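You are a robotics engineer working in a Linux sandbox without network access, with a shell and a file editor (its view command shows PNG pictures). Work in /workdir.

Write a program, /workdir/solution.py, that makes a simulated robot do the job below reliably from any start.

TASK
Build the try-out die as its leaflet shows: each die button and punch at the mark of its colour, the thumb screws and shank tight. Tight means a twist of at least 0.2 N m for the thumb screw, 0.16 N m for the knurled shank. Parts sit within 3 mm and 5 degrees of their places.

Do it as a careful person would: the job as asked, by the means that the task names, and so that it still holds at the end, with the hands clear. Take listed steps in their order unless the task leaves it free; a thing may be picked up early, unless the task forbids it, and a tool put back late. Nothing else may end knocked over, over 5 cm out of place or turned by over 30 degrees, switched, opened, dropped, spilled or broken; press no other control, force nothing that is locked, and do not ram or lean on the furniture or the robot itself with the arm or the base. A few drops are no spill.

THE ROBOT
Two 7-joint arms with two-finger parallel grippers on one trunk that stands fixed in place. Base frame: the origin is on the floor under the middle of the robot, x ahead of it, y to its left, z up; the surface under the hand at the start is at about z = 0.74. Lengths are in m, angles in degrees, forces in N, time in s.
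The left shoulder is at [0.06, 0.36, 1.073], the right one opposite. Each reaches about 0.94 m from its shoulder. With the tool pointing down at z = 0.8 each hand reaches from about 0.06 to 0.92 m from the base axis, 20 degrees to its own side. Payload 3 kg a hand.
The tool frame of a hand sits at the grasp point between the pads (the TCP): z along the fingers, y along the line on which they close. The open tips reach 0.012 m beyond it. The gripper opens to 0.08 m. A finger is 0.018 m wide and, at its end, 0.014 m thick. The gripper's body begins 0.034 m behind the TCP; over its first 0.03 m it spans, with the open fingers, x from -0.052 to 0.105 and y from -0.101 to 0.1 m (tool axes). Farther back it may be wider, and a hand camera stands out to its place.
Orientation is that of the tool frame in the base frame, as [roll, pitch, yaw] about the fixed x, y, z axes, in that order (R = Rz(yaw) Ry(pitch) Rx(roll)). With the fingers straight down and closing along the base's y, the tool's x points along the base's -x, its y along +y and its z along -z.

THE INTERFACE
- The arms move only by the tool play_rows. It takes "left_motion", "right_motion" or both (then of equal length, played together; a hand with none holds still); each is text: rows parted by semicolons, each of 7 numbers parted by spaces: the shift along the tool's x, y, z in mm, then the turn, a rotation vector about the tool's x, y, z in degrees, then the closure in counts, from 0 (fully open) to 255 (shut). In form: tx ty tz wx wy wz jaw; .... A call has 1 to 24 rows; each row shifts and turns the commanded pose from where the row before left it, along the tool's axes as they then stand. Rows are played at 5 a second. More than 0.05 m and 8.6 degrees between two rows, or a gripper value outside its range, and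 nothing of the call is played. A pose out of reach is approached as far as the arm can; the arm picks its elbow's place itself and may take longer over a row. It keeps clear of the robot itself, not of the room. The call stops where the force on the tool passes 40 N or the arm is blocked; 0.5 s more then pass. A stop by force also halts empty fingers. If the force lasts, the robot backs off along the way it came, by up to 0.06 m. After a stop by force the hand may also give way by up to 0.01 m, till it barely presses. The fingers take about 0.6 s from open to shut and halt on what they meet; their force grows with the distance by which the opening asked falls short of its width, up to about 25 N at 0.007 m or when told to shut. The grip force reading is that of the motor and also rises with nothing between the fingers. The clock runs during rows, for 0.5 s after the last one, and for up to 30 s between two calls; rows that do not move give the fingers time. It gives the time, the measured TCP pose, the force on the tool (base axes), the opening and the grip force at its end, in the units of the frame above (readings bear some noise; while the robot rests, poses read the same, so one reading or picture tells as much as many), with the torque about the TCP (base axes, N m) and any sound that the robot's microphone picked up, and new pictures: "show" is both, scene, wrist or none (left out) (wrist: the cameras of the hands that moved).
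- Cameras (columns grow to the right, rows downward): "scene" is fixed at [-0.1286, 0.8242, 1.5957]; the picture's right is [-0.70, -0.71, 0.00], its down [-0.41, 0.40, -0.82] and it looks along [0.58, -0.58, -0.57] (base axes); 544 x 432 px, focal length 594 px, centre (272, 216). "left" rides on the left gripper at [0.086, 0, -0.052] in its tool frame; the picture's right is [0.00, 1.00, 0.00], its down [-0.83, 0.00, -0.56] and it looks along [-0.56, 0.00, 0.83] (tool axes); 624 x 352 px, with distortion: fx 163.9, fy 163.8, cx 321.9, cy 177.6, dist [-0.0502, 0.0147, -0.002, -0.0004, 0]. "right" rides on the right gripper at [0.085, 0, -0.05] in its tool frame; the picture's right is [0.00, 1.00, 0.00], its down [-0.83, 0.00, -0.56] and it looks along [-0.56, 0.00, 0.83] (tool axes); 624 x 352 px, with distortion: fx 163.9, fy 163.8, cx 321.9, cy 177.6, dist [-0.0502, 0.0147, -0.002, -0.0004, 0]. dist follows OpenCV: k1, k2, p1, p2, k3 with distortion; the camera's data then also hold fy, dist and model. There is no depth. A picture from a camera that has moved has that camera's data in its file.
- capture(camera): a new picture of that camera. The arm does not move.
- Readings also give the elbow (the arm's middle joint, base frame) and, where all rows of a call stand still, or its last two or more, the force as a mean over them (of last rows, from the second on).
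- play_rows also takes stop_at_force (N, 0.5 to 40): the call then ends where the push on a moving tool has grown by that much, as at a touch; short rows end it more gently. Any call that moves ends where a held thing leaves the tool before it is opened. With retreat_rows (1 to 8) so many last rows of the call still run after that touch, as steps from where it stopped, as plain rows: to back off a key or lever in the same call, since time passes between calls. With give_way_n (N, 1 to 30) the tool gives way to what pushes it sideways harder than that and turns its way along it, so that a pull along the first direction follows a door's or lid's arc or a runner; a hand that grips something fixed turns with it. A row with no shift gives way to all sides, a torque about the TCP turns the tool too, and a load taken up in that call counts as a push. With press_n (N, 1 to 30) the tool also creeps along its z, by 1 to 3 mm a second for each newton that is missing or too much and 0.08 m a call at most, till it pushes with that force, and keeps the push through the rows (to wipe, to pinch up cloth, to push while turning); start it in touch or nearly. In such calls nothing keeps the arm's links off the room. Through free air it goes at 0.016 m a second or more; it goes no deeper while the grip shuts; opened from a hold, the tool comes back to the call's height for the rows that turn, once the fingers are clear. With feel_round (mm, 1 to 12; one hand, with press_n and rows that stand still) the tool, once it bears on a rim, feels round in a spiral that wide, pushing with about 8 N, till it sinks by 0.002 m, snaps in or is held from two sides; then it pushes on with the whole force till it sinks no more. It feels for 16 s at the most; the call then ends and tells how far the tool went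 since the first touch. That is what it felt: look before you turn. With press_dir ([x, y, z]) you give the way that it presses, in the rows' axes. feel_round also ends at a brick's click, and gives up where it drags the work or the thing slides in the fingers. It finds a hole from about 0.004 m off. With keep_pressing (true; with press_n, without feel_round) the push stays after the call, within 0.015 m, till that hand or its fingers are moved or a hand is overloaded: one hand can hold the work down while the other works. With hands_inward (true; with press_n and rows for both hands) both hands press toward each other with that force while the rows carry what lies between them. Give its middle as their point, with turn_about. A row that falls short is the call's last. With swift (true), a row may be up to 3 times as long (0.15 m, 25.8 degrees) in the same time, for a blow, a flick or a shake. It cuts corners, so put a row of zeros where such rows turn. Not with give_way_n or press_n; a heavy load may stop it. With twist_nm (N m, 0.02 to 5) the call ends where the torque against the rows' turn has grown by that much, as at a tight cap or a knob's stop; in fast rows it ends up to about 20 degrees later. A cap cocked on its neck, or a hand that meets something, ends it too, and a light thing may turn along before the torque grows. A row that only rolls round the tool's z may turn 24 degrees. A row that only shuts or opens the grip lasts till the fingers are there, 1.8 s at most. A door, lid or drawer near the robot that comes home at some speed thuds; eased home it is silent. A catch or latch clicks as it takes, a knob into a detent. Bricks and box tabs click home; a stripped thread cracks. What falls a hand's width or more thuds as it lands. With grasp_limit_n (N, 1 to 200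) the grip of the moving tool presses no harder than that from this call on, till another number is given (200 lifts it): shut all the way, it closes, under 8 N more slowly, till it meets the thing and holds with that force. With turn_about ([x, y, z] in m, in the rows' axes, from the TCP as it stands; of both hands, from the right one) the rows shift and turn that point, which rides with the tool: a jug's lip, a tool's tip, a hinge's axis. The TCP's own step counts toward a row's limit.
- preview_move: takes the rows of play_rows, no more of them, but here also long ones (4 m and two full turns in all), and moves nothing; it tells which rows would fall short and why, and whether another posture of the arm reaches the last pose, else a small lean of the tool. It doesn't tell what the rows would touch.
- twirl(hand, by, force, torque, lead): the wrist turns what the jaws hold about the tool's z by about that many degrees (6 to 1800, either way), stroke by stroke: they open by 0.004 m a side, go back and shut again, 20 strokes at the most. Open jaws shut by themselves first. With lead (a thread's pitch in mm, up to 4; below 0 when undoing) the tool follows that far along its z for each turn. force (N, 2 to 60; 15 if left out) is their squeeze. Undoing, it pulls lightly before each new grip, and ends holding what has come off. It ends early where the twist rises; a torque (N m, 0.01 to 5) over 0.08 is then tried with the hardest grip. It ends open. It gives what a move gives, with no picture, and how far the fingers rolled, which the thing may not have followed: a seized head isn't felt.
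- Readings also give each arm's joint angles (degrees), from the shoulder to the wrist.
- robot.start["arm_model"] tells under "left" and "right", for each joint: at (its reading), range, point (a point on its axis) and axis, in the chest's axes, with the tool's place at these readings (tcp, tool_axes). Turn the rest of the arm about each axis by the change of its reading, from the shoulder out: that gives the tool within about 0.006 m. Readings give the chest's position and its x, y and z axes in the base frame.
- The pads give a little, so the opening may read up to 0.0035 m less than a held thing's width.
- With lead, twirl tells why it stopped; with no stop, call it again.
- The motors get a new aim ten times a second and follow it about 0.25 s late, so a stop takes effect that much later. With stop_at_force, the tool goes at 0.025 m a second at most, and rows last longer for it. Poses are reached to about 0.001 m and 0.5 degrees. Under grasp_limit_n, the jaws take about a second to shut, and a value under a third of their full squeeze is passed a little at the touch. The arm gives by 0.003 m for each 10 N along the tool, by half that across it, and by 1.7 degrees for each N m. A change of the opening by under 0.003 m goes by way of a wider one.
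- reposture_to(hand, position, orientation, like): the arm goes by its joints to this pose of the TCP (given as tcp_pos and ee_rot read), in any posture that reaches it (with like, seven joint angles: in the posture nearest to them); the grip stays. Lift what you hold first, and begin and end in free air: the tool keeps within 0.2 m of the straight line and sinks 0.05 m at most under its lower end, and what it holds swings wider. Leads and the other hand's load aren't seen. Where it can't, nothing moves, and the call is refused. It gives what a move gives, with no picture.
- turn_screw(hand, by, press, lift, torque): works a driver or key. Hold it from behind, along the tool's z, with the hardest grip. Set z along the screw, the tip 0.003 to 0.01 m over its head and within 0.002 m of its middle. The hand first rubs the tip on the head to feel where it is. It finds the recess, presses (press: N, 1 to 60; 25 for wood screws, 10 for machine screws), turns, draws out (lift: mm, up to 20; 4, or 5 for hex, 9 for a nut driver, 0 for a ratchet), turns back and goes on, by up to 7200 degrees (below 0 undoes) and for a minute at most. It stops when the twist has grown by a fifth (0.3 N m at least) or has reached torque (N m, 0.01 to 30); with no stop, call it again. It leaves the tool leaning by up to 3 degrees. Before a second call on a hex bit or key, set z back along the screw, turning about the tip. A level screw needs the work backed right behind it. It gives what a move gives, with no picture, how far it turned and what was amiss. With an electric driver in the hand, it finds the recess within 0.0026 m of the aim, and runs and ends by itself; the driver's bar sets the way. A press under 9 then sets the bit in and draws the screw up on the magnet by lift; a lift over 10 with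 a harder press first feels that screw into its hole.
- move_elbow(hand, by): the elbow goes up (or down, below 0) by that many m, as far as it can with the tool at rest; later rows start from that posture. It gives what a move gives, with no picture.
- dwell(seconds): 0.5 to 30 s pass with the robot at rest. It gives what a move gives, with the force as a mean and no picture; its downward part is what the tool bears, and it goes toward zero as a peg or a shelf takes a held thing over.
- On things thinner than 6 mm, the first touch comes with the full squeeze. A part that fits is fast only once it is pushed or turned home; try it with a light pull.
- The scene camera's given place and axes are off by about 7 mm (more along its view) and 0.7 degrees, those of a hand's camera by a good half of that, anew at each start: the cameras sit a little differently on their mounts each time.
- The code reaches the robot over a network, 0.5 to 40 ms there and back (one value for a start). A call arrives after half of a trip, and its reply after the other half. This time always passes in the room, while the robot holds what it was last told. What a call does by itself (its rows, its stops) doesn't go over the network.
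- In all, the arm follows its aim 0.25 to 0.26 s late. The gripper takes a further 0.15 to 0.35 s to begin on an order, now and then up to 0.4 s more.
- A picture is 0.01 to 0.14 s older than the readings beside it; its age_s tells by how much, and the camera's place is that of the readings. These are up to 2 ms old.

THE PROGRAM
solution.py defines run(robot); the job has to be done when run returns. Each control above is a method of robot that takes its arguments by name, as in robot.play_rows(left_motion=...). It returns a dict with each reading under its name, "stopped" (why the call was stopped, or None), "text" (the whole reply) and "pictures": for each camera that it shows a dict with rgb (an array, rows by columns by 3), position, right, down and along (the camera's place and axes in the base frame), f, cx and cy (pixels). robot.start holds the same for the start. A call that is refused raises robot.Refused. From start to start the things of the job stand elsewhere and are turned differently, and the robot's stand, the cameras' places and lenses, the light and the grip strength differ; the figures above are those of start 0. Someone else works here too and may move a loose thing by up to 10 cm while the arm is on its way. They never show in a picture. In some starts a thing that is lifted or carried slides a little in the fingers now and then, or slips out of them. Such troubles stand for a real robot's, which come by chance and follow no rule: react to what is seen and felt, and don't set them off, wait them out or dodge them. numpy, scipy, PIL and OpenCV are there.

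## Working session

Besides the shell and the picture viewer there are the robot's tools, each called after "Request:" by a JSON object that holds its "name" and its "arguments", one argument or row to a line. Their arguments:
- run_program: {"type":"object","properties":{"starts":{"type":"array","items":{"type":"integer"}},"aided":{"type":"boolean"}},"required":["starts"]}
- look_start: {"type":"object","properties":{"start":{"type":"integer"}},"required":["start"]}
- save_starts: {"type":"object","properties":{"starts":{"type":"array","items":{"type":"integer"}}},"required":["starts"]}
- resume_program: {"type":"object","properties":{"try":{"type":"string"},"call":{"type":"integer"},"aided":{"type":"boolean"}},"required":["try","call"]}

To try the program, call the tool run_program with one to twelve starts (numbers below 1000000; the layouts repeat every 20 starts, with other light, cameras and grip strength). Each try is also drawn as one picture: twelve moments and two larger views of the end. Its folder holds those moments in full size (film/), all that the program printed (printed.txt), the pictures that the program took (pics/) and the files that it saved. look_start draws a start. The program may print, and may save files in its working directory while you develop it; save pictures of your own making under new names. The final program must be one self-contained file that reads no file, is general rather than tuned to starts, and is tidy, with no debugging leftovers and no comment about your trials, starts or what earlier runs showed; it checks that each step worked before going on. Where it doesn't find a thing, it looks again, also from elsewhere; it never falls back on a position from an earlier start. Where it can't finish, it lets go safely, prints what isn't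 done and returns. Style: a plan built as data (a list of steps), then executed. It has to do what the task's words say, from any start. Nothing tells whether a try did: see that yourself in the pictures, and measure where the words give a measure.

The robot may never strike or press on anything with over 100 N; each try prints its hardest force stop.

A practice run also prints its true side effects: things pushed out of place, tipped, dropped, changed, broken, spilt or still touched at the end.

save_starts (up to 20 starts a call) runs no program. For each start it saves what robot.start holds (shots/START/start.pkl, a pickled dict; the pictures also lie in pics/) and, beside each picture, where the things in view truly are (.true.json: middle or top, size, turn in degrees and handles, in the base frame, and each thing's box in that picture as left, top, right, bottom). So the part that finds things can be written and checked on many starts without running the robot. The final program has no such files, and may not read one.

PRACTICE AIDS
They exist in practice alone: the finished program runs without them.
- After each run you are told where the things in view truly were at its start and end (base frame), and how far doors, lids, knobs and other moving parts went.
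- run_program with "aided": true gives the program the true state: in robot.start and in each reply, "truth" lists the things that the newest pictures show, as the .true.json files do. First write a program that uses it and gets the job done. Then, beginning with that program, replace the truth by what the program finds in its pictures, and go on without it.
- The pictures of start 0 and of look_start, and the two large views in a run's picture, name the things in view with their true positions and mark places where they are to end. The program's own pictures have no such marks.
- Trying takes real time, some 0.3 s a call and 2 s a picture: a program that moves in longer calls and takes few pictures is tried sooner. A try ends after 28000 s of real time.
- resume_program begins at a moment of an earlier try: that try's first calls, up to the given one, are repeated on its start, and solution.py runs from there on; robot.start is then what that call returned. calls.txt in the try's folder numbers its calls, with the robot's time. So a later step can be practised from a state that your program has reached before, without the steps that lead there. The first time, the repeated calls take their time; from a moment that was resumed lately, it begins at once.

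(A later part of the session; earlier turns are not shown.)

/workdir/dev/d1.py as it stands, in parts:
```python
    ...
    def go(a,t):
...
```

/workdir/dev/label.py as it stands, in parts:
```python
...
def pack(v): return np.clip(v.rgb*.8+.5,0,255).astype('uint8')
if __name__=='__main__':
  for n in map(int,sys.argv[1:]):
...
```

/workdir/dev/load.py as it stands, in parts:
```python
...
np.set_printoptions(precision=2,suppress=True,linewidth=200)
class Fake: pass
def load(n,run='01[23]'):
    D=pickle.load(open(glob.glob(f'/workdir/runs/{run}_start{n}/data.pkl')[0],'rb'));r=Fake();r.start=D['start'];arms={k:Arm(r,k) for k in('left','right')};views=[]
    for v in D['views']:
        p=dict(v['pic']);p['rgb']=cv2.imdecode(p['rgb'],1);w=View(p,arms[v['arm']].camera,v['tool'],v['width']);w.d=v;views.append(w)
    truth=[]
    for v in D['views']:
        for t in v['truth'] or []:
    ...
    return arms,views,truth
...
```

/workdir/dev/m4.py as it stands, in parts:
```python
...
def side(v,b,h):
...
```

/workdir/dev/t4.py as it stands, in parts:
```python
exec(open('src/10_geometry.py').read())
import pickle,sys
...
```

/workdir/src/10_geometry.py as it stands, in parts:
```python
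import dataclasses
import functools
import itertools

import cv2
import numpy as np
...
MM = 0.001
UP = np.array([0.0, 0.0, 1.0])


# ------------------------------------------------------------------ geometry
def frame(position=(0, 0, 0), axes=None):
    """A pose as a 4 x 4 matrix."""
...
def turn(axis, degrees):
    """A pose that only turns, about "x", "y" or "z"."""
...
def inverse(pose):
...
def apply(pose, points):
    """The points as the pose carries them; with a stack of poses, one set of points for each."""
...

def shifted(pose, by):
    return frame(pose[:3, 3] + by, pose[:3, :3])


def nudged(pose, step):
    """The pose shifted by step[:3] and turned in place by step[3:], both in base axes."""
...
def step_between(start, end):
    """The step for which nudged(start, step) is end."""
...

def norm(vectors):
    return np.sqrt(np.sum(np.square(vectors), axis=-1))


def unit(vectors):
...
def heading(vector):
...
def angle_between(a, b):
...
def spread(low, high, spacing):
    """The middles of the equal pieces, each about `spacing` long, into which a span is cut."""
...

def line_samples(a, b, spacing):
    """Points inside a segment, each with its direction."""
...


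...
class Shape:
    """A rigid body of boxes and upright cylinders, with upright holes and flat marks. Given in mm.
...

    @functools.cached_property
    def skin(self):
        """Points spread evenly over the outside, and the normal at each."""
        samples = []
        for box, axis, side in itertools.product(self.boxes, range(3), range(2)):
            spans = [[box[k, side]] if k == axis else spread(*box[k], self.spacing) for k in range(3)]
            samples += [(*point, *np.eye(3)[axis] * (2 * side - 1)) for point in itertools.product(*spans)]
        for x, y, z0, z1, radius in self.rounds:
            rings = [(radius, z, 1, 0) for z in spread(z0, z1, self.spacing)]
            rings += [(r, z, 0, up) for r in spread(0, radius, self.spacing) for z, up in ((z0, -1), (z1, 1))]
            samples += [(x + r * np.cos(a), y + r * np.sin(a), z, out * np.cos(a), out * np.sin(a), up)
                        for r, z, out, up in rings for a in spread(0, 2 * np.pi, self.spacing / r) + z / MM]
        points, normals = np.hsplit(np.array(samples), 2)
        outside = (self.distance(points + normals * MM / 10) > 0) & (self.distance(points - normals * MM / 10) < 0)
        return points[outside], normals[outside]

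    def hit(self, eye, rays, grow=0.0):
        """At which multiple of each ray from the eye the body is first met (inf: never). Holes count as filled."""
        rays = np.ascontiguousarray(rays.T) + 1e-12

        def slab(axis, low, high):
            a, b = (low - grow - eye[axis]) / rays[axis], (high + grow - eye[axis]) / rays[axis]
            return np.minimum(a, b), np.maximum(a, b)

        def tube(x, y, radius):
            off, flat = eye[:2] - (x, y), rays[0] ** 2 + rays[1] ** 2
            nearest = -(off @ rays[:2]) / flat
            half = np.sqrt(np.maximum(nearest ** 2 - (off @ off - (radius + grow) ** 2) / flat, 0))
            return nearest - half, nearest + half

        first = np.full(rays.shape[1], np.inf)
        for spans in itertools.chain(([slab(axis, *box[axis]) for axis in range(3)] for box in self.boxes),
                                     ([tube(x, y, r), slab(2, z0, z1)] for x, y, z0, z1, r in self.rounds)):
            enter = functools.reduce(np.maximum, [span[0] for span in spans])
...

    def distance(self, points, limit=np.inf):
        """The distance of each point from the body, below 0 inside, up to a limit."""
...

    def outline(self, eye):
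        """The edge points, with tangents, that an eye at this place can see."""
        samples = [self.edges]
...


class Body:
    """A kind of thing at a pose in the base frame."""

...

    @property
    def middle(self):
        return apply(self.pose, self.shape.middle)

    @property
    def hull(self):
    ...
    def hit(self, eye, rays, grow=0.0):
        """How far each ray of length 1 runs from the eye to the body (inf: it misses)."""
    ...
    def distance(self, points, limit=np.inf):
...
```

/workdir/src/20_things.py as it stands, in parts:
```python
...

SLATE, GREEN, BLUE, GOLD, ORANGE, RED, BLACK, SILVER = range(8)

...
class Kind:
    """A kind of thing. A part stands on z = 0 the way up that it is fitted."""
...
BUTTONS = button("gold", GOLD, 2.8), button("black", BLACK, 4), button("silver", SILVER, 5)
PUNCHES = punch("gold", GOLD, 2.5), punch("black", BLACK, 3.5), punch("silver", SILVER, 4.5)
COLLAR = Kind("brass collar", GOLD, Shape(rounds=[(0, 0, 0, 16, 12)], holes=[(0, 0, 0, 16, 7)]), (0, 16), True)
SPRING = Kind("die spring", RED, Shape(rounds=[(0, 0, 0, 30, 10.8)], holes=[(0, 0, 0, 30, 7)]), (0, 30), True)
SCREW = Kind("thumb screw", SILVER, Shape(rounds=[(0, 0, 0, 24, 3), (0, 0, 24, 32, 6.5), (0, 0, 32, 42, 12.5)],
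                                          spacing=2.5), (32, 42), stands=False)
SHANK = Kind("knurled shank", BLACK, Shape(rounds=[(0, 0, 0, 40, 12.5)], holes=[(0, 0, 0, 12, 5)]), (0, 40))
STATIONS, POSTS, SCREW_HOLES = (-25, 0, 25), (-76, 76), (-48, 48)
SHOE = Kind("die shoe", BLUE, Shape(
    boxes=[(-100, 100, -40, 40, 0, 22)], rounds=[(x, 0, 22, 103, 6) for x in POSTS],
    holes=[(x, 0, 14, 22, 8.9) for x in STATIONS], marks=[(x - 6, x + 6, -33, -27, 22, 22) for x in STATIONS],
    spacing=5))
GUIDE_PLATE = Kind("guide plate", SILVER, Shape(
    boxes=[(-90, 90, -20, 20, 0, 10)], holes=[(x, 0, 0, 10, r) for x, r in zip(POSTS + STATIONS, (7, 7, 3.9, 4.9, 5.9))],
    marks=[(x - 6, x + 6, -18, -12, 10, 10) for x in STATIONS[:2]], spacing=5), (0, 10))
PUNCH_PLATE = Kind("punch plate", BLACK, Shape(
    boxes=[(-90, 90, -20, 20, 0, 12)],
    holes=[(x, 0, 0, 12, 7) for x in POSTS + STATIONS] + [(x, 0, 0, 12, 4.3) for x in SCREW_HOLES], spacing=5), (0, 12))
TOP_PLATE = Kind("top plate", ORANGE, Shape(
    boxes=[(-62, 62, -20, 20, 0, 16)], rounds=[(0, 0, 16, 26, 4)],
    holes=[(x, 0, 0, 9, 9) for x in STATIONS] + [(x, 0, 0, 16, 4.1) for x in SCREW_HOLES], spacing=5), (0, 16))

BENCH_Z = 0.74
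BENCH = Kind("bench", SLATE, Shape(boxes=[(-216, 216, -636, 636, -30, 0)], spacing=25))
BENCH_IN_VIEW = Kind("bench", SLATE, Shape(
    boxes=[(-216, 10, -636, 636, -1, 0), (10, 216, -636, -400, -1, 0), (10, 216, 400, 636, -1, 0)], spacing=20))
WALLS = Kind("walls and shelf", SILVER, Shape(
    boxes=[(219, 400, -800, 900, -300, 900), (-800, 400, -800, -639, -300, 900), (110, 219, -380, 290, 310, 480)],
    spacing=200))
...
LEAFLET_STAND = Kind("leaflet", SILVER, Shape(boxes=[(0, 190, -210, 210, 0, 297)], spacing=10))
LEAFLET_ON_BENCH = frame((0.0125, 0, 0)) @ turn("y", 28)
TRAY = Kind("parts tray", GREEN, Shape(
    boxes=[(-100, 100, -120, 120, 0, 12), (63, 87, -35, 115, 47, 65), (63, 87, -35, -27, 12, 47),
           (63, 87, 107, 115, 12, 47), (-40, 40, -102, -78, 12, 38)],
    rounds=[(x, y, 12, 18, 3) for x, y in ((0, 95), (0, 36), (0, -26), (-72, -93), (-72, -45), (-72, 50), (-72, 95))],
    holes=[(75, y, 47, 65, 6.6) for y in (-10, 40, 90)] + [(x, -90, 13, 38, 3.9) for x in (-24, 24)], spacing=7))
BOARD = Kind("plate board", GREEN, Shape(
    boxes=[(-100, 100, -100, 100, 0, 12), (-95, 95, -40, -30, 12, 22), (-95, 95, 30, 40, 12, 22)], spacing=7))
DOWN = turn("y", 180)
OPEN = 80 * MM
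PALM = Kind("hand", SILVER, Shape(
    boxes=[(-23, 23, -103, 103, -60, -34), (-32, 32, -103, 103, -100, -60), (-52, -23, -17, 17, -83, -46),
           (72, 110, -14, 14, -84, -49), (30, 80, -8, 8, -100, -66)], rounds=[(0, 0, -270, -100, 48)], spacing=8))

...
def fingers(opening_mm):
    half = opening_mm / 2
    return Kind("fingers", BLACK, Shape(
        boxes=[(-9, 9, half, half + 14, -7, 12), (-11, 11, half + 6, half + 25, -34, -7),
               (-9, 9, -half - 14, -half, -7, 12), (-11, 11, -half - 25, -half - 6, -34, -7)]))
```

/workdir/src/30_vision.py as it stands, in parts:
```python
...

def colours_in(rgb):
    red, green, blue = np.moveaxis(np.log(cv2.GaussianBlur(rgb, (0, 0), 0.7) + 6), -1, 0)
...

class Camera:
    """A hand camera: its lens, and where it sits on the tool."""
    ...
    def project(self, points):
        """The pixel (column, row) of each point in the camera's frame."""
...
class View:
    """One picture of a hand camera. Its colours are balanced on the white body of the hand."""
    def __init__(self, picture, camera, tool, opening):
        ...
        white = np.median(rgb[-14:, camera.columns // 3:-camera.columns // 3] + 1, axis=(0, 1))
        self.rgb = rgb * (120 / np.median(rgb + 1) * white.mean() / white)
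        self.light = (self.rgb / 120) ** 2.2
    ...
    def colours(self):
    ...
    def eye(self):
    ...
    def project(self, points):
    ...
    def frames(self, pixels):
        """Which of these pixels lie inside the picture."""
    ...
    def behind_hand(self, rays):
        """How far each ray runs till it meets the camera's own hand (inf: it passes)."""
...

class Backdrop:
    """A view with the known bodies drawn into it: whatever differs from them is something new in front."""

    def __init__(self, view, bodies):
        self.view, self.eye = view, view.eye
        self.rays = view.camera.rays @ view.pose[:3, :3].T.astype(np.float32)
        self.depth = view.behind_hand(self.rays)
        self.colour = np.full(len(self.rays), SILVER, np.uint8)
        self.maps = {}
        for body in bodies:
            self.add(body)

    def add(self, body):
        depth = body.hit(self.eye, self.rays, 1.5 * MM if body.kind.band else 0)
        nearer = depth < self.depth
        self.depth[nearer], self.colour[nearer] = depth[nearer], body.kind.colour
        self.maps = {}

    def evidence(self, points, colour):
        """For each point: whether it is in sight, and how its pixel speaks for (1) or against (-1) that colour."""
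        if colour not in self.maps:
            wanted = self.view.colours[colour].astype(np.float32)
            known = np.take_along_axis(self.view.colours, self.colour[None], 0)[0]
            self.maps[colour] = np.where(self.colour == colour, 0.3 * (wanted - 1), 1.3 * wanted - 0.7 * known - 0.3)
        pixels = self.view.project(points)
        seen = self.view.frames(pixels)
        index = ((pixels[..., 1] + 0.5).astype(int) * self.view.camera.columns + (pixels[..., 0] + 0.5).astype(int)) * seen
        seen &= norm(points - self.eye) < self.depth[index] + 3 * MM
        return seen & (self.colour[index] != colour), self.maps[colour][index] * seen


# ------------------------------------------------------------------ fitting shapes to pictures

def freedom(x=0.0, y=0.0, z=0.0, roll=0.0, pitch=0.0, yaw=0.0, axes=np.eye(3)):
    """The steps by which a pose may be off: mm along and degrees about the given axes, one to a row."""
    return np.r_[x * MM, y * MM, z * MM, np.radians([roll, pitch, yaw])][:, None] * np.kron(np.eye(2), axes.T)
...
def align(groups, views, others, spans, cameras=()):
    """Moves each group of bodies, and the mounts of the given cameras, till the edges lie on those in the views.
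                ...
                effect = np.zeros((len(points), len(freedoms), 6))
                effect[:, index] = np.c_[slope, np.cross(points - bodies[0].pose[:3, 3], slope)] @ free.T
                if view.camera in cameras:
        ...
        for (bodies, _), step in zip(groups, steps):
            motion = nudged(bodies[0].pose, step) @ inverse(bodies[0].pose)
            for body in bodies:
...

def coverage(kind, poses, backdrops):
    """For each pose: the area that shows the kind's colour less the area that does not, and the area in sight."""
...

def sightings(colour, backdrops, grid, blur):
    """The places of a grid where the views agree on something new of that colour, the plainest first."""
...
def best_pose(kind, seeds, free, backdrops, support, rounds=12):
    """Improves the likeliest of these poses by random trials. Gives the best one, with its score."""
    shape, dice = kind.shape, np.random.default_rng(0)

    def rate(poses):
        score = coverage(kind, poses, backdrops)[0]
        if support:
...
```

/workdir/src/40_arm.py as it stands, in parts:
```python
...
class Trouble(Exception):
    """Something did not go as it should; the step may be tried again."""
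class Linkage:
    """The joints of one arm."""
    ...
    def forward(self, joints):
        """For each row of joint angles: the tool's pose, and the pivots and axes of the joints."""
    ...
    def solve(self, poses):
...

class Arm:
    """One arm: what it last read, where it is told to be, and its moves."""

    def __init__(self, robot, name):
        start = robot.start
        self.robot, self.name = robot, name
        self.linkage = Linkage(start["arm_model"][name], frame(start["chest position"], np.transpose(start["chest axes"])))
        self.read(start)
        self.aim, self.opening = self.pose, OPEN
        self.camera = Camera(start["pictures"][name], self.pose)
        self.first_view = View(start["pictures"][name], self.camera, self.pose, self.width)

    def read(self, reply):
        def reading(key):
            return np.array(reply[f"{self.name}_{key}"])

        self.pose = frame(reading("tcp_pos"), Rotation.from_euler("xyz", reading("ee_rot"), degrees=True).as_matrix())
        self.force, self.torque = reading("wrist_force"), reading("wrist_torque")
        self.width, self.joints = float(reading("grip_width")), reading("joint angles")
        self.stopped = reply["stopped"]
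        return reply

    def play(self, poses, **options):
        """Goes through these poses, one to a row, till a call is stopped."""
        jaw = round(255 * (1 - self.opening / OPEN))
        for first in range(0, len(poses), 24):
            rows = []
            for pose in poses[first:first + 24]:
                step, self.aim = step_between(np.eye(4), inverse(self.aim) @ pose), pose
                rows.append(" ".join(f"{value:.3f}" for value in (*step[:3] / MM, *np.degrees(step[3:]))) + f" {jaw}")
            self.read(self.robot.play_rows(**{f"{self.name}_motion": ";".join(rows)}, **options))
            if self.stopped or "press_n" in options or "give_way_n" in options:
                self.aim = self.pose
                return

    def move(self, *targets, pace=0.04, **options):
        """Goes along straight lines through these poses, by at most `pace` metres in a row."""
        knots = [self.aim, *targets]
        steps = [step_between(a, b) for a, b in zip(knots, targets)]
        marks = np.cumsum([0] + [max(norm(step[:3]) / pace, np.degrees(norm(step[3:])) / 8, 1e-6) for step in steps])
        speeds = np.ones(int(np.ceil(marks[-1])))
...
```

```bash
cd /workdir && python - <<'EOF'
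import re
s=open('src/10_geometry.py').read()
s=s.replace("import dataclasses\n","import base64\nimport dataclasses\n").replace("import itertools\n","import itertools\nimport zlib\n")
s=s.replace('''def shifted(pose, by):
    return frame(pose[:3, 3] + by, pose[:3, :3])
''','''def shifted(pose, by):
    return frame(by) @ pose
''')
s=s.replace('''def line_samples(''','''def lattice(xs, ys, zs):
    return np.stack(np.meshgrid(xs, ys, zs, indexing="ij"), -1)


def line_samples(''')
s=s.replace('''        """Points spread evenly over the outside, and the normal at each."""''','''        """Points spread evenly over the outside, the normal at each, and whether it is on a SIDE, END or BORE."""''')
s=s.replace('''        outside = (self.distance(points + normals * MM / 10) > 0) & (self.distance(points - normals * MM / 10) < 0)
        return points[outside], normals[outside]
''','''        outside = self.distance(points + normals * MM / 10) > 0
        at_end = np.abs(points[:, 2] - self.middle[2]) > self.size[2] / 2 - MM / 10
        faces = np.select([self.distance(points) > MM / 10, at_end], [BORE, END], SIDE)
        return points[outside], normals[outside], faces[outside]
''')
s=s.replace("UP = np.array([0.0, 0.0, 1.0])\n","UP = np.array([0.0, 0.0, 1.0])\nSIDE, END, BORE = range(3)\n")
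s=s.replace('''    def outline(self, eye):
        samples = self.shape.outline(''','''    def gaps(self, shape, poses, limit):
        """How far a shape stays from this body at each of these poses, up to a limit."""
        to_here = inverse(self.pose) @ poses
        to_there, gaps = inverse(to_here), np.full(len(poses), limit)
        middles = apply(to_here, [shape.middle])[:, 0]
        near = self.shape.distance(middles) < shape.reach + limit
        near &= shape.distance(apply(to_there, [self.shape.middle])[:, 0]) < self.shape.reach + limit
        if near.any():
            close = np.all((self.shape.hull > middles[near].min(0) - shape.reach - limit)
                           & (self.shape.hull < middles[near].max(0) + shape.reach + limit), 1)
            if close.any():
                gaps[near] = shape.distance(apply(to_there[near], self.shape.hull[close]), limit).min(1)
            back = self.shape.distance(apply(to_here[near], shape.hull), limit).min(1)
            gaps[near] = np.minimum(gaps[near], back)
        return gaps

    def outline(self, eye):
        samples = self.shape.outline(''')
open('src/10_geometry.py','w').write(s)

s=open('src/20_things.py').read()
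s=s.replace("SLATE, GREEN, BLUE, GOLD, ORANGE, RED, BLACK, SILVER = range(8)","ROOM, SLATE, GREEN, BLUE, STEEL, DARK, ORANGE, GOLD, RED, BLACK, SILVER = range(11)")
s=s.replace('Kind("guide plate", SILVER','Kind("guide plate", STEEL').replace('Kind("punch plate", BLACK','Kind("punch plate", DARK')
for n in ('walls and shelf','leaflet','hand'): s=s.replace(f'Kind("{n}", SILVER',f'Kind("{n}", ROOM')
s=s.replace('Kind("fingers", BLACK','Kind("fingers", ROOM').replace("48)], spacing=8)","48)], spacing=12)")
s=s.replace("(-11, 11, -half - 25, -half - 6, -34, -7)]))","(-11, 11, -half - 25, -half - 6, -34, -7)], spacing=5))")
s=s.replace("\nBENCH_Z =","PARTS = (GUIDE_PLATE, PUNCH_PLATE, TOP_PLATE, *BUTTONS, *PUNCHES, COLLAR, COLLAR, SPRING, SPRING, SCREW, SCREW, SHANK)\n\nBENCH_Z =")
open('src/20_things.py','w').write(s)

s=open('src/30_vision.py').read()
a=s.index('def colours_in');b=s.index('class Camera')
s=s[:a]+'''@functools.cache
def network():
    """The layers of a small convolutional network that tells what each pixel shows: weights and biases."""
    values = np.sinh(np.frombuffer(zlib.decompress(base64.b64decode(NETWORK)), np.int8) / 20) / 10
    layers = []
    for shape in [(3, 3, 3, 16)] + [(3, 3, 16, 16)] * 6 + [(16, 13)]:
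        weights, biases, values = np.split(values.astype(np.float32), [np.prod(shape), np.prod(shape) + shape[-1]])
        layers.append((weights.reshape(shape), biases))
    return layers


def recognise(rgb):
    """For each pixel of a picture: how likely each colour is, and how likely each face of a round part."""
    def convolve(image, layer):
        (weights, biases), (rows, columns) = network()[layer], image.shape[:2]
        padded = np.pad(image, ((1, 1), (1, 1), (0, 0)))
        return np.maximum(sum(padded[i:i + rows, j:j + columns] @ weights[i, j] for i, j in np.ndindex(3, 3)) + biases, 0)

    def level(image, depth):
        fine = convolve(image, min(1 + depth, 3))
        if depth == 4:
            return fine
        coarse = level(cv2.resize(fine, None, fx=0.5, fy=0.5), depth + 1)
        return convolve(fine + cv2.resize(coarse, fine.shape[1::-1], interpolation=cv2.INTER_NEAREST), max(6 - depth, 4))

    shades = np.log((rgb + 10) / 100) @ np.array([[1 / 3, 4, 0], [1 / 3, -4, -4], [1 / 3, 0, 4]], np.float32)
    weights, biases = network()[-1]
    odds = np.exp(np.clip(weights.T @ level(convolve(shades, 0), 0).reshape(-1, 16).T + biases[:, None], -60, 60))
    end, bore = odds[-2:] / (1 + odds[-2:])
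    return (odds[:-2] / odds[:-2].sum(0)).astype(np.float16), np.array([1 - end, end * (1 - bore), bore], np.float16)


'''+s[b:]
a=s.index('        self.rgb = rgb *');b=s.index('    @property\n    def pose')
s=s[:a]+'''        rgb *= 120 / np.median(rgb + 1) * white.mean() / white
        self.light = (rgb / 120) ** 2.2
        self.colours, self.faces = recognise(rgb)

'''+s[b:]
a=s.index('class Backdrop');b=s.index('# ------------------------------------------------------------------ fitting')
s=s[:a]+'''class Backdrop:
    """A view with the known bodies drawn into it: whatever differs from them is something new in front."""

    def __init__(self, view, bodies):
        self.view, self.eye = view, view.eye
        self.rays = view.camera.rays @ view.pose[:3, :3].T.astype(np.float32)
        self.depth = view.behind_hand(self.rays)
        self.colour = np.full(len(self.rays), ROOM, np.uint8)
        self.votes = {}
        for body in bodies:
            self.add(body)

    def add(self, body):
        depth = body.hit(self.eye, self.rays, MM if body.kind.is_round else 0)
        nearer = depth < self.depth
        self.depth[nearer], self.colour[nearer] = depth[nearer], body.kind.colour
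        self.votes = {}

    def evidence(self, points, colour, faces=None):
        """For each point: whether it is in sight, and how its pixel speaks for (1) or against (-1) that colour."""
        view = self.view
        if colour not in self.votes:
            wanted, known = view.colours[colour].astype(np.float32), np.take_along_axis(view.colours, self.colour[None], 0)
            self.votes = {colour: np.where(self.colour == colour, 0.3 * wanted, 1.3 * wanted - 0.7 * known[0]) - 0.3}
        pixels = view.project(points)
        seen = view.frames(pixels)
        index = np.rint(pixels).astype(int) @ (1, view.camera.columns) * seen
        seen &= norm(points - self.eye) < self.depth[index] + 2 * MM
        votes = self.votes[colour][index] * seen
        if faces is not None:
            votes = np.minimum(votes, votes * (0.3 + 0.7 * view.faces[faces, index]))
        return seen & (self.colour[index] != colour), votes


'''+s[b:]
a=s.index('def coverage');b=s.index('def sightings')
s=s[:a]+'''def coverage(kind, poses, backdrops, place):
    """For each pose near a place: the area that looks like the kind less the area that does not, and the area in sight."""
    every = 1 + len(kind.shape.skin[0]) // 700
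    points, normals, faces = (samples[::every] for samples in kind.shape.skin)
    points, normals = apply(poses, points), normals @ np.swapaxes(poses[:, :3, :3], 1, 2)
    score, whole = 0, 0
    for backdrop in backdrops:
        to_eye = backdrop.eye - points
        area = np.maximum(np.einsum("psk,psk->ps", to_eye, normals), 0) / norm(to_eye) ** 3
        seen, votes = backdrop.evidence(points, kind.colour, faces if kind.is_round else None)
        score, whole = score + np.sum(area * votes, 1), whole + np.sum(area * seen, 1)
    patch = every * kind.shape.spacing ** 2 / sum(norm(backdrop.eye - place) ** -2 for backdrop in backdrops)
    return score * patch, whole * patch


def likeness(body, backdrops):
    """How well the views bear out a body: 1 if it is plainly there, -1 if it is plainly not, 0 if it is hidden."""
    score, whole = coverage(body.kind, body.pose[None], backdrops, body.middle)
    return score[0] / (whole[0] + 15 * MM ** 2)


'''+s[b:]
s=s.replace("shape, dice = kind.shape, np.random.default_rng(0)","shape, dice, place = kind.shape, np.random.default_rng(0), apply(seeds[0], kind.shape.middle)").replace("coverage(kind, poses, backdrops)[0]","coverage(kind, poses, backdrops, place)[0]")
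open('src/30_vision.py','w').write(s)
EOF
cat > dev/export.py <<'EOF'
import pickle,sys,numpy as np,zlib,base64,textwrap
W,b=pickle.load(open(sys.argv[1],'rb'));v=np.concatenate([x.ravel() for p in zip(W,b) for x in p]);q=np.rint(np.arcsinh(v*10)*20);assert abs(q).max()<128
t=base64.b64encode(zlib.compress(q.astype('int8').tobytes(),9)).decode();L=[t[i:i+120] for i in range(0,len(t),120)]
open('/workdir/src/90_network.py','w').write('\n\n# ------------------------------------------------------------------ the weights of network(), packed\n\nNETWORK = """\n'+'\n'.join(L)+'\n"""\n');print(len(v),len(L),v.std())
EOF
cat > src/50_scene.py <<'EOF'


# ------------------------------------------------------------------ what stands where

def resting_poses(kind, place):
    """Rough poses in which a part may rest with its middle or its head at a place."""
    shape = kind.shape
    if kind.is_round:
        ways = [np.eye(4), turn("x", 180)] + [turn("z", a) @ turn("y", tilt) for a in range(0, 360, 30) for tilt in (50, 85)]
        anchors, levels = (shape.middle, UP * (shape.high[2] - 4 * MM)), (0, 13 * MM)
    else:
        ways, anchors, levels = [turn("z", a) for a in range(0, 180, 10)], (shape.middle,), (0, 12 * MM, 22 * MM)
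    poses = []
    for way, anchor in itertools.product(ways, anchors):
        pose = shifted(way, place - apply(way, anchor))
        lowest = apply(pose, shape.hull)[:, 2].min()
        poses += [pose] + [shifted(pose, UP * (BENCH_Z + level - lowest)) for level in levels]
    return np.array(poses)


def find_flat(kind, backdrops, grid, blur):
    """The best pose of a large thing that stands flat at the height of the bench."""
    places = sightings(kind.colour, backdrops, grid, (blur, blur, 0))[:2]
    if not len(places):
        raise Trouble(f"the {kind.name} is not in sight")
    seeds = np.array([frame((*place[:2], BENCH_Z)) @ turn("z", a) for place in places for a in range(0, 360, 10)])
    play = kind.shape.reach / MM / 8
    return best_pose(kind, seeds, freedom(play, play, yaw=6), backdrops, [], 20)[0]


def by_gold_mark(body, backdrops):
    """The body's pose or that pose turned end for end, whichever puts its first mark on something gold."""
    (x0, x1), (y0, y1), (z, _) = body.shape.marks[0]
    patch = lattice(np.linspace(x0 - 3 * MM, x1 + 3 * MM, 9), np.linspace(y0 - 4 * MM, y1 + 4 * MM, 9), [z + MM])
    return max((body.pose, body.pose @ turn("z", 180)), key=lambda pose: sum(
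        np.maximum(backdrop.evidence(apply(pose, patch), GOLD)[1], 0).sum() for backdrop in backdrops))


def facing(backdrops, place, count=5):
    """The nearest views that have a place in sight."""
    clear = [backdrop for backdrop in backdrops if backdrop.evidence(place[None] + UP * 5 * MM, ORANGE)[1][0]]
    return sorted(clear or backdrops, key=lambda backdrop: norm(backdrop.eye - place))[:count]


class Scene:
    """All that is known of the room, the tray and board, the die (its shoe first) and the loose parts."""

    def __init__(self, views):
        grid = lattice(np.arange(-0.4, 1.3, 0.02), np.arange(-1.3, 1.3, 0.02), [BENCH_Z])
        self.bench = Body(BENCH, find_flat(BENCH_IN_VIEW, [Backdrop(view, []) for view in views], grid, 12))
        self.fixtures, self.die, self.loose = [Body(UNSEEN, self.bench.pose)], [], []

    @property
    def room(self):
        return [self.bench, Body(LEAFLET_STAND, self.bench.pose @ LEAFLET_ON_BENCH), Body(WALLS, self.bench.pose)]

    def bodies(self, but=()):
        return [body for body in (*self.room, *self.fixtures, *self.die, *self.loose) if body not in but]

    def grid(self, spacing, heights, place=None, radius=1.0):
        """Points over the bench, or over the piece of it round a place."""
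        middle = np.zeros(3) if place is None else apply(inverse(self.bench.pose), place)
        middle = np.clip(middle, BENCH.shape.low, BENCH.shape.high)
        low, high = np.maximum(middle - radius, BENCH.shape.low), np.minimum(middle + radius, BENCH.shape.high)
        return apply(self.bench.pose, lattice(spread(low[0], high[0], spacing), spread(low[1], high[1], spacing), heights))

    def find_fixtures(self, views):
        """Finds the tray, the board and the shoe, and from them how the cameras sit on the hands."""
        backdrops, found = [Backdrop(view, self.room[:2]) for view in views], []
        for kind in TRAY, BOARD, SHOE:
            body = Body(kind, find_flat(kind, backdrops, self.grid(0.01, [0.015]), 6))
            if kind is BOARD:
                body.pose = max((body.pose @ turn("z", a) for a in (0, 90)), key=lambda pose: abs(pose[:, 0] @ self.bench.pose[:, 0]))
            if kind is SHOE:
                body.pose = by_gold_mark(body, backdrops)
            found.append(body)
            for backdrop in backdrops:
                backdrop.add(body)
        cameras = list(dict.fromkeys(view.camera for view in views))
        align([([body], freedom(10, 10, yaw=3)) for body in found], views, [], np.geomspace(8, 1.5, 30), cameras)
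        align([([self.bench], freedom(20, 20, yaw=3))], views, found + self.room[1:2], (16, 12, 8, 6, 4, 2))
        self.fixtures, self.die = found[:2], found[2:]

    def find_die(self, views, others=()):
        """Makes the poses of the shoe and of all that is fitted to it agree with new views."""
        shoe, others = self.die[0], [*self.bodies(but=self.die), *others]
        backdrops = [Backdrop(view, others) for view in views]
        if likeness(shoe, [Backdrop(view, others + self.die[1:]) for view in views]) < 0.6:
            moved = Body(SHOE, find_flat(SHOE, backdrops, self.grid(0.01, [0.02], shoe.middle, 0.2), 6))
            if likeness(moved, backdrops) > max(likeness(shoe, backdrops) + 0.05, 0.2):
                pose = max((moved.pose, moved.pose @ turn("z", 180)), key=lambda pose: pose[:, 0] @ shoe.pose[:, 0])
                self.move_die(pose)
        align([(self.die, freedom(3, 3, yaw=2))], views, others, (5, 4, 3, 2, 1.5))
        plates = [body for body in self.die if not body.kind.is_round]
        align([([plate], freedom(0.3, 0.3, yaw=0.2)) for plate in plates], views, others + self.die, (2, 1.5, 1.5))

    def move_die(self, pose):
        motion = pose @ inverse(self.die[0].pose)
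        for body in self.die:
            body.pose = motion @ body.pose

    def find_parts(self, views, place=None, radius=1.0):
        """Finds the loose parts anew, all over the bench or round a place."""
        doubted = [part for part in self.loose if place is None or norm((part.middle - place)[:2]) < radius]
        backdrops = [Backdrop(view, self.bodies(but=doubted)) for view in views]
        self.loose = [part for part in self.loose if part not in doubted]
        grid = self.grid(4 * MM, np.arange(6, 80, 6) * MM, place, radius + 0.02)
        left = collections.Counter(PARTS) - collections.Counter(body.kind for body in self.die)
        for colour in sorted({kind.colour for kind in left}):
            kinds = [kind for kind in left.elements() if kind.colour == colour]
            self.find_colour(kinds, sightings(colour, backdrops, grid, (1, 1, 1) if kinds[0].is_round else (6, 6, 1)), backdrops)
        hidden = [part for part in doubted if likeness(part, backdrops) > -0.2
                  and all(norm(part.middle - other.middle) > 15 * MM for other in self.loose)]
        self.loose = [part for kind, count in left.items()
                      for part in [part for part in self.loose[::-1] + hidden if part.kind is kind][:count]]

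    def find_colour(self, kinds, places, backdrops):
        """Explains the sightings of one colour by parts of these kinds, the part that explains the most first."""
        offers, support = [], self.bodies()
        for place, kind in itertools.product(places[:2 * len(kinds) + 1], dict.fromkeys(kinds)):
            near = facing(backdrops, place)
            free = freedom(5, 5, 4, 15, 15, 15) if kind.is_round else freedom(15, 15, 4, 2, 2, 6)
            pose, score = best_pose(kind, resting_poses(kind, place), free, near,
                                    [body for body in support if body.distance(place) < 2 * kind.shape.reach + 0.02])
            offers.append((Body(kind, pose), near, place, score - coverage(kind, pose[None], near, place)[0][0]))
        while offers := [offer for offer in offers if offer[0].kind in kinds and likeness(*offer[:2]) > 0.3]:
            part, near, *_ = max(offers, key=lambda offer: coverage(offer[0].kind, offer[0].pose[None], *offer[1:3])[0][0] + offer[3])
            self.sharpen(part, [backdrop.view for backdrop in near])
            part.likeness = likeness(part, near)
            kinds.remove(part.kind)
            self.loose.append(part)
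            for backdrop in backdrops:
                backdrop.add(part)

    def sharpen(self, part, views):
        """Lays a part's edges on those in the views. A part that all but stands upright is taken to do so."""
        align([([part], freedom(1, 1, 1, 3, 3, 3))], views, self.bodies(), (2, 2, 1.5, 1.5))
        about_middle = frame(part.shape.middle)
        if part.kind.ends_alike and part.tilt > 90:
            part.pose = part.pose @ about_middle @ turn("x", 180) @ inverse(about_middle)
        if np.radians(part.tilt) * part.shape.reach < (1.5 * MM if part.kind.stands else 0.6 * MM):
            part.pose = frame(part.middle) @ turn("z", heading(part.pose[:, 0])) @ inverse(about_middle)
            align([([part], freedom(1, 1, 1, yaw=1))], views, self.bodies(), (1.5, 1.5))
EOF
sed -i 's/^import dataclasses/import collections\nimport dataclasses/' src/10_geometry.py
python - <<'EOF'
s=open('/workdir/src/20_things.py').read()
s=s.replace('LEAFLET = Kind("leaflet", ROOM, Shape(boxes=[(0, 1, -210, 210, 0, 297)], spacing=10))\n','UNSEEN = Kind("what has not been looked at", ROOM, Shape(\n    boxes=[(-216, 216, -636, 636, 0, 115), (-800, 400, -800, -620, -300, 900)], spacing=200))\n')
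open('/workdir/src/20_things.py','w').write(s)
s=open('/workdir/src/30_vision.py').read()
s=s.replace("np.cross(points - bodies[0].pose[:3, 3], slope)","np.cross(points - bodies[0].middle, slope)").replace("motion = nudged(bodies[0].pose, step) @ inverse(bodies[0].pose)","motion = nudged(frame(bodies[0].middle), step) @ frame(-bodies[0].middle)")
open('/workdir/src/30_vision.py','w').write(s)
s=open('/workdir/dev/load.py').read()
s=s.replace("class Fake: pass","class Fake: pass\nView.rgb=property(lambda v:120*v.light**(1/2.2))").replace("def load(n,run='01[23]')","def load(n,run='01[23]',only=None)").replace("    for v in D['views']:\n        p=dict","    for v in D['views']:\n        if only and v['tag']!=only: continue\n        p=dict")
open('/workdir/dev/load.py','w').write(s)
EOF
cat > dev/t9.py <<'EOF'
exec(open('/workdir/dev/load.py').read())
KINDS={k.name:k for k in PARTS+(SHOE,)}
def scene_of(n,only='survey'):
    arms,views,truth=load(n,only=only);m,P,Q=pickle.load(open(f'/workdir/view/gt{n}.pkl','rb'))
    for a,k in zip(arms.values(),m): a.camera.mount=k
    S=Scene.__new__(Scene);S.bench=Body(BENCH,P[0]);S.fixtures=[Body(TRAY,P[2]),Body(BOARD,P[3])];S.die=[Body(SHOE,P[4])];S.loose=[]
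    return arms,views,S,[Body(KINDS[k],p) for k,p in Q]
def report(found,G,tol=2):
    out=[];used=set()
    for t in G:
        c=[b for b in found if b.kind is t.kind];b=min(c,key=lambda b:norm(b.middle-t.middle)) if c else None
        if b is None or norm(b.middle-t.middle)>.03: out.append(f"MISS {t.kind.name} {(t.middle/MM).round()} T{t.tilt:.0f}");continue
        used.add(id(b));e=(b.middle-t.middle)/MM;dt=angle_between(b.pose[:3,2],t.pose[:3,2])
        if b.kind.ends_alike: dt=min(dt,180-dt)
        if norm(e)>tol or dt>4*tol: out.append(f"{t.kind.name} e{e.round(1)} dT{dt:.0f} T{t.tilt:.0f} q{b.likeness:.2f}")
    out+=[f"extra {b.kind.name} {(b.middle/MM).round()} T{b.tilt:.0f} q{b.likeness:.2f}" for b in found if id(b) not in used]
    return '; '.join(out)
if __name__=='__main__':
  for n in map(int,sys.argv[1:]):
    arms,views,S,G=scene_of(n);t0=time.time();S.find_parts(views)
    print(n,'%.0fs minq %.2f'%(time.time()-t0,min(b.likeness for b in S.loose)),report(S.loose,G),flush=True)
EOF
cat /tmp/tra.txt; python dev/export.py data/a.net; OMP_NUM_THREADS=1 python dev/t9.py 0 1 2 3 4 5
```

```text
14589 137 0.23751238
0 17s minq 0.55 silver punch e[-0.5  2.7 -0.2] dT5 T2 q0.72; punch plate e[-2.3 -0.7 -1.3] dT12 T0 q0.58
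1 19s minq 0.30 MISS black punch [730. 228. 783.] T0; brass collar e[-0.2  0.6 -0.7] dT82 T90 q0.43; MISS punch plate [ 576. -453.  768.] T0; extra black punch [ 585. -392.  759.] T90 q0.30
2 18s minq 0.46 MISS silver punch [771. 239. 769.] T0; guide plate e[-3.1 -2.3  2.2] dT3 T0 q0.84; thumb screw e[ -1.9  20.6 -12.5] dT8 T0 q0.73; knurled shank e[-2.1 -7.6 -9.7] dT40 T0 q0.80; extra silver punch [725.  75. 769.] T10 q0.58
3 15s minq 0.56 guide plate e[-0.1  2.4  1.4] dT2 T0 q0.84
4 17s minq 0.35 black die button e[1.7 0.  0.6] dT9 T0 q0.59; punch plate e[-2.5  0.1 -1.8] dT6 T0 q0.35; thumb screw e[ 6.7 -4.8  4. ] dT23 T0 q0.60
5 15s minq 0.47 
```

```bash
cd /workdir && python - <<'EOF'
s=open('src/40_arm.py').read()
s=s[:s.index('class Arm:')]+'''class Arm:
    """One arm: what it last read, what it holds, and its moves."""

    def __init__(self, robot, name):
        start = robot.start
        self.robot, self.name = robot, name
        self.linkage = Linkage(start["arm_model"][name], frame(start["chest position"], np.transpose(start["chest axes"])))
        self.rest = frame(self.linkage.shoulder * (1, 1.1, 1) + (0.3, 0, 0)) @ DOWN
        self.read(start)
        self.opening = OPEN
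        self.load = None  # the body in the fingers, with its pose in the tool's frame
        self.camera = Camera(start["pictures"][name], self.pose)
        self.first_view = View(start["pictures"][name], self.camera, self.pose, self.width)

    def read(self, reply):
        def reading(key):
            return np.array(reply[f"{self.name}_{key}"])

        self.pose = frame(reading("tcp_pos"), Rotation.from_euler("xyz", reading("ee_rot"), degrees=True).as_matrix())
        self.width, self.joints, self.stopped = float(reading("grip_width")), reading("joint angles"), reply["stopped"]
        return reply

    def distance(self, points):
        return norm((points - self.linkage.shoulder)[..., :2])

    def play(self, poses, **options):
        """Goes through these poses, one to a row, till a call is stopped."""
        jaw = round(255 * (1 - self.opening / OPEN))
        steps = [step_between(np.eye(4), inverse(a) @ b) for a, b in zip([self.pose, *poses], poses)]
        rows = [" ".join(f"{value:.3f}" for value in (*step[:3] / MM, *np.degrees(step[3:]))) + f" {jaw}" for step in steps]
        for first in range(0, len(rows), 24):
            self.read(self.robot.play_rows(**{f"{self.name}_motion": ";".join(rows[first:first + 24])}, **options))
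            if self.load and self.width < 4 * MM:
                raise Trouble(f"the {self.load.kind.name} slipped out of the fingers")
            if self.stopped:
                return

    def move(self, *targets, pace=0.03, **options):
        """Goes along straight lines through these poses, by at most `pace` metres in a row."""
        self.play(along_lines([self.pose, *targets], pace, 8), **options)

    def settle(self, target):
        """Goes to a pose close by, and takes up what the joints have left over."""
        for _ in range(4):
            error = step_between(self.pose, target)
            if norm(error[:3]) < 0.35 * MM and np.degrees(norm(error[3:])) < 0.25:
                return
            self.move(target, pace=5 * MM, stop_at_force=10)
            if self.stopped:
                return

    def grip(self, opening):
        if opening != self.opening:
            self.opening = opening
            self.play([self.pose])

    def look(self):
        self.read(self.robot.dwell(seconds=0.5))
        return View(self.robot.capture(camera=self.name)["pictures"][self.name], self.camera, self.pose, self.width)
'''
open('src/40_arm.py','w').write(s)
s=open('src/10_geometry.py').read()
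s=s.replace('''def norm(vectors):''','''def along_lines(knots, metres, degrees):
    """Poses on the straight lines from knot to knot, at most so far apart, and closer at both ends."""
    steps = [step_between(a, b) for a, b in zip(knots, knots[1:])]
    marks = np.cumsum([0] + [max(norm(step[:3]) / metres, np.degrees(norm(step[3:])) / degrees, 1e-6) for step in steps])
    strides = np.ones(int(np.ceil(marks[-1])))
    if len(strides) > 1:
        strides = np.r_[0.4, strides[1:], 0.6, 0.2]
    stops = np.interp(np.cumsum(strides) / strides.sum() * marks[-1], marks, range(len(knots)))[:-1]
    return np.array([nudged(knots[int(at)], steps[int(at)] * (at % 1)) for at in stops] + [knots[-1]])


def norm(vectors):''')
open('src/10_geometry.py','w').write(s)
EOF
cat > src/60_planning.py <<'EOF'


# ------------------------------------------------------------------ choosing grips, views and ways

BLOCKED = 100.0  # the cost of what cannot be done
SPINS = np.array([turn("z", angle) for angle in range(0, 360, 15)])


def cheapest(costs, further_costs):
    """The least total cost and its index. The further costs are dear to work out, so only those that matter are."""
    order, best = np.argsort(costs), (BLOCKED, 0)
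    for first in range(0, len(order), 48):
        indices = order[first:first + 48]
        if costs[indices[0]] >= min(best[0] - 0.1, BLOCKED):
            break
        best = min(best, *zip(costs[indices] + further_costs(indices), indices))
    return best


def hand(opening, caution=1.0):
    """The pieces of a hand in the tool's frame, each with the room that it wants."""
    return [(Body(fingers(round(opening / MM)), np.eye(4)), 5 * MM * caution), (Body(PALM, np.eye(4)), 10 * MM * caution)]


def crowding(pieces, poses, bodies):
    """For each pose: what it costs that the pieces which ride on it come near the bodies."""
    costs = np.zeros(len(poses))
    for body, (piece, room) in itertools.product(bodies, pieces):
        free = costs < BLOCKED
        gaps = body.gaps(piece.shape, poses[free] @ piece.pose, room)
        costs[free] += 3 * (1 - gaps / room) ** 2 + BLOCKED * (gaps < min(room / 8, 1.25 * MM))
    return costs


def strain(arm, poses, bodies):
    """For each tool pose: what it costs that a joint comes near its limit, or the wrist or forearm near the bodies."""
    joints, slack = arm.linkage.solve(poses)
    _, pivots, axes = arm.linkage.forward(joints)
    elbow, wrist, across = pivots[:, 3], pivots[:, 5], 0.06 * axes[:, 5]
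    balls = np.stack([wrist + share * (elbow - wrist) + side * across for share in (0, 0.3, 0.6) for side in (-1, 1)], 1)
    gaps = np.min([body.distance(balls, 0.1).min(1) for body in bodies], 0) - 0.06
    return (3 * np.maximum(1 - slack / 25, 0) ** 2 + 3 * (1 - gaps / 0.04) ** 2 + BLOCKED * ((slack < 4) | (gaps < 0)))


def trouble_at(arm, pieces, poses, bodies):
    costs = crowding(pieces, poses, bodies)
    if np.any(costs < BLOCKED):
        costs[costs < BLOCKED] += strain(arm, poses[costs < BLOCKED], bodies)
    return costs


def lean_cost(poses):
    lean = np.degrees(np.arccos(np.clip(-poses[:, 2, 2], -1, 1)))
    return lean / 40 + BLOCKED * (lean > 95)


def route(arm, target, scene):
    """Knots for a clear way to a pose, with the wrist turning the way round that it can go."""
    start, bodies = arm.pose, scene.bodies()
    shares = np.linspace(0, 1, 7)[:, None]
    tools = arm.linkage.forward(arm.joints + shares * (arm.linkage.solve([target])[0] - arm.joints))[0]
    tools[0], tools[-1] = start, target
    if np.degrees(norm(step_between(tools[3], nudged(start, step_between(start, target) / 2))[3:])) < 25:
        tools = [nudged(start, step_between(start, target) * share) for share in shares]
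    pieces = hand(max(arm.width, arm.opening), 2.5) + ([(arm.load, 12 * MM)] if arm.load else [])
    options = []
    for back, rise in itertools.product((0, 0.05, 0.12), (None, 0, 0.03, 0.06, 0.1, 0.15)):
        ends = np.array([start[:3, 3], target[:3, 3]])
        if rise is not None:
            ends[:, 2] = ends[:, 2].max() + rise
        ends -= np.outer(np.clip(apply(inverse(scene.bench.pose), ends)[:, 0] + 0.17, 0, back), scene.bench.pose[:3, 0])
        knots = [frame(place, tool[:3, :3]) for place, tool in zip(ends[0] + shares * (ends[1] - ends[0]), tools)]
        options.append((5 * norm(np.diff([start[:3, 3], *ends, target[:3, 3]], axis=0)).sum(), knots + [target]))
    best = BLOCKED, None
    for cost, knots in sorted(options, key=lambda option: option[0]):
        if cost < best[0]:
            poses = along_lines([start, *knots], 0.015, 8)
            poses = poses[[norm(step_between(start, pose) * (1, 1, 1, 0.1, 0.1, 0.1)) > 0.01 for pose in poses[:-1]] + [True]]
            troubles = trouble_at(arm, pieces, poses, bodies)
            best = min(best, (cost + troubles.max() + troubles.sum() / 10, knots), key=lambda option: option[0])
    if best[1] is None:
        raise Trouble(f"the {arm.name} hand finds no clear way")
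    return best[1]


def viewpoint(arm, place, scene, earlier):
    """A tool pose from which the camera sees a place close up, and from another side than in the earlier views."""
    offsets = lattice((-0.03, 0.02, 0.07), (-0.07, 0, 0.07), (0.05, 0.08, 0.11, 0.15, 0.2)).reshape(-1, 3)
    turns = np.concatenate([SPINS @ DOWN @ turn("y", lean) for lean in (0, -25, 25)])
    poses = shifted(turns[:, None] @ np.array([frame(-offset) for offset in offsets]), place).reshape(-1, 4, 4)
    eye = arm.camera.mount[:3, 3]
    sights, bodies = apply(poses, [eye])[:, 0] - place, scene.bodies()
    costs = norm(sights) / 0.04 + 2 * lean_cost(poses) + norm(poses[:, :3, 0] - arm.pose[:3, 0])
    costs += 4 * np.tile(fingers(round(arm.opening / MM)).shape.hit(eye, offsets - eye, 12 * MM) < 1, len(turns))
    for body in bodies:
        if body.distance(place) > 3 * MM:
            costs += 4 * (body.hit(place, unit(sights), 2 * MM) < norm(sights))
    for view in earlier:
        costs += 6 * np.maximum(1 - norm(unit(sights) - unit(view.eye - place)) / 0.7, 0)
    cost, index = cheapest(costs, lambda indices: trouble_at(arm, hand(arm.opening, 3), poses[indices], bodies))
    if cost >= BLOCKED:
        raise Trouble(f"the {arm.name} hand finds no place to look from")
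    return poses[index]


@functools.cache
def holds(kind):
    """The ways to hold a part: its poses in the tool's frame, the widths between the pads, and the costs."""
    shape, (low, high) = kind.shape, np.array(kind.band) * MM
    heights = {round(height, 4) for inset in (4, 8, 12) for height in (high - inset * MM, low + inset * MM)
               if low + 3.9 * MM < height < high - 3.9 * MM} if kind.is_round else {high / 2}
    flank = lattice(np.linspace(-3, 3, 7) * MM, [0], spread(low, high, MM / 2)).reshape(-1, 3)
    found = []
    for pitch, depth in itertools.product(range(-170, 181, 10) if kind.is_round else range(-30, 31, 10), (0, 3, 5, 7, 8.5, 10)):
        base = frame(UP * depth * MM) @ turn("y", pitch) @ DOWN
        for height in heights:
            pose = base @ frame(-UP * height)
            x, _, z = apply(pose, flank).T
            share = np.mean((np.abs(x) < 9 * MM) & (z > -7 * MM) & (z < 12 * MM)) * max((high - low) / (13 * MM), 1)
            if share > 0.5 and PALM.shape.distance(apply(pose, shape.hull)).min() > 3 * MM:
                found.append((pose, shape.size[1], 6 * max(1 - share, 0) + 30 * abs(high - 6 * MM - height) * kind.is_round))
        if kind.is_round and pitch == 0:
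            found += [(base @ turn("x", side) @ frame(-shape.middle), shape.size[2], 2 + depth / 4) for side in (-90, 90)]
    return [np.array(column) for column in zip(*found)]


def likenesses(kind):
    """The turns that leave a part as it was."""
    turns = SPINS if kind.is_round else SPINS[::12]
    over = frame(kind.shape.middle) @ turn("y", 180) @ frame(-kind.shape.middle)
    return np.concatenate([turns, over @ turns]) if kind.ends_alike else turns


@dataclasses.dataclass
class Target:
    """Where a part may be put: its poses, what each costs, how far it slides in and how far it may be let fall."""

    poses: np.ndarray
    costs: np.ndarray
    slide: float = 0.0
    fall: float = 0.0


def plan_release(arm, hold, width, target, bodies):
    """The cheapest way to put down what is held so: the cost, the part's pose and how far above it is let go."""
    falls = np.unique(np.linspace(0, target.fall, 5 + int(target.fall / 0.012)))
    tools = target.poses @ inverse(hold)
    poses = np.concatenate([shifted(tools, UP * fall) for fall in falls])
    costs = np.add.outer(2 * falls / (target.fall + 5 * MM), target.costs + lean_cost(tools)).ravel()
    pieces = hand(min(width + 10 * MM, OPEN))

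    def further_costs(indices):
        totals = trouble_at(arm, pieces, poses[indices], bodies)
        free = totals < BLOCKED
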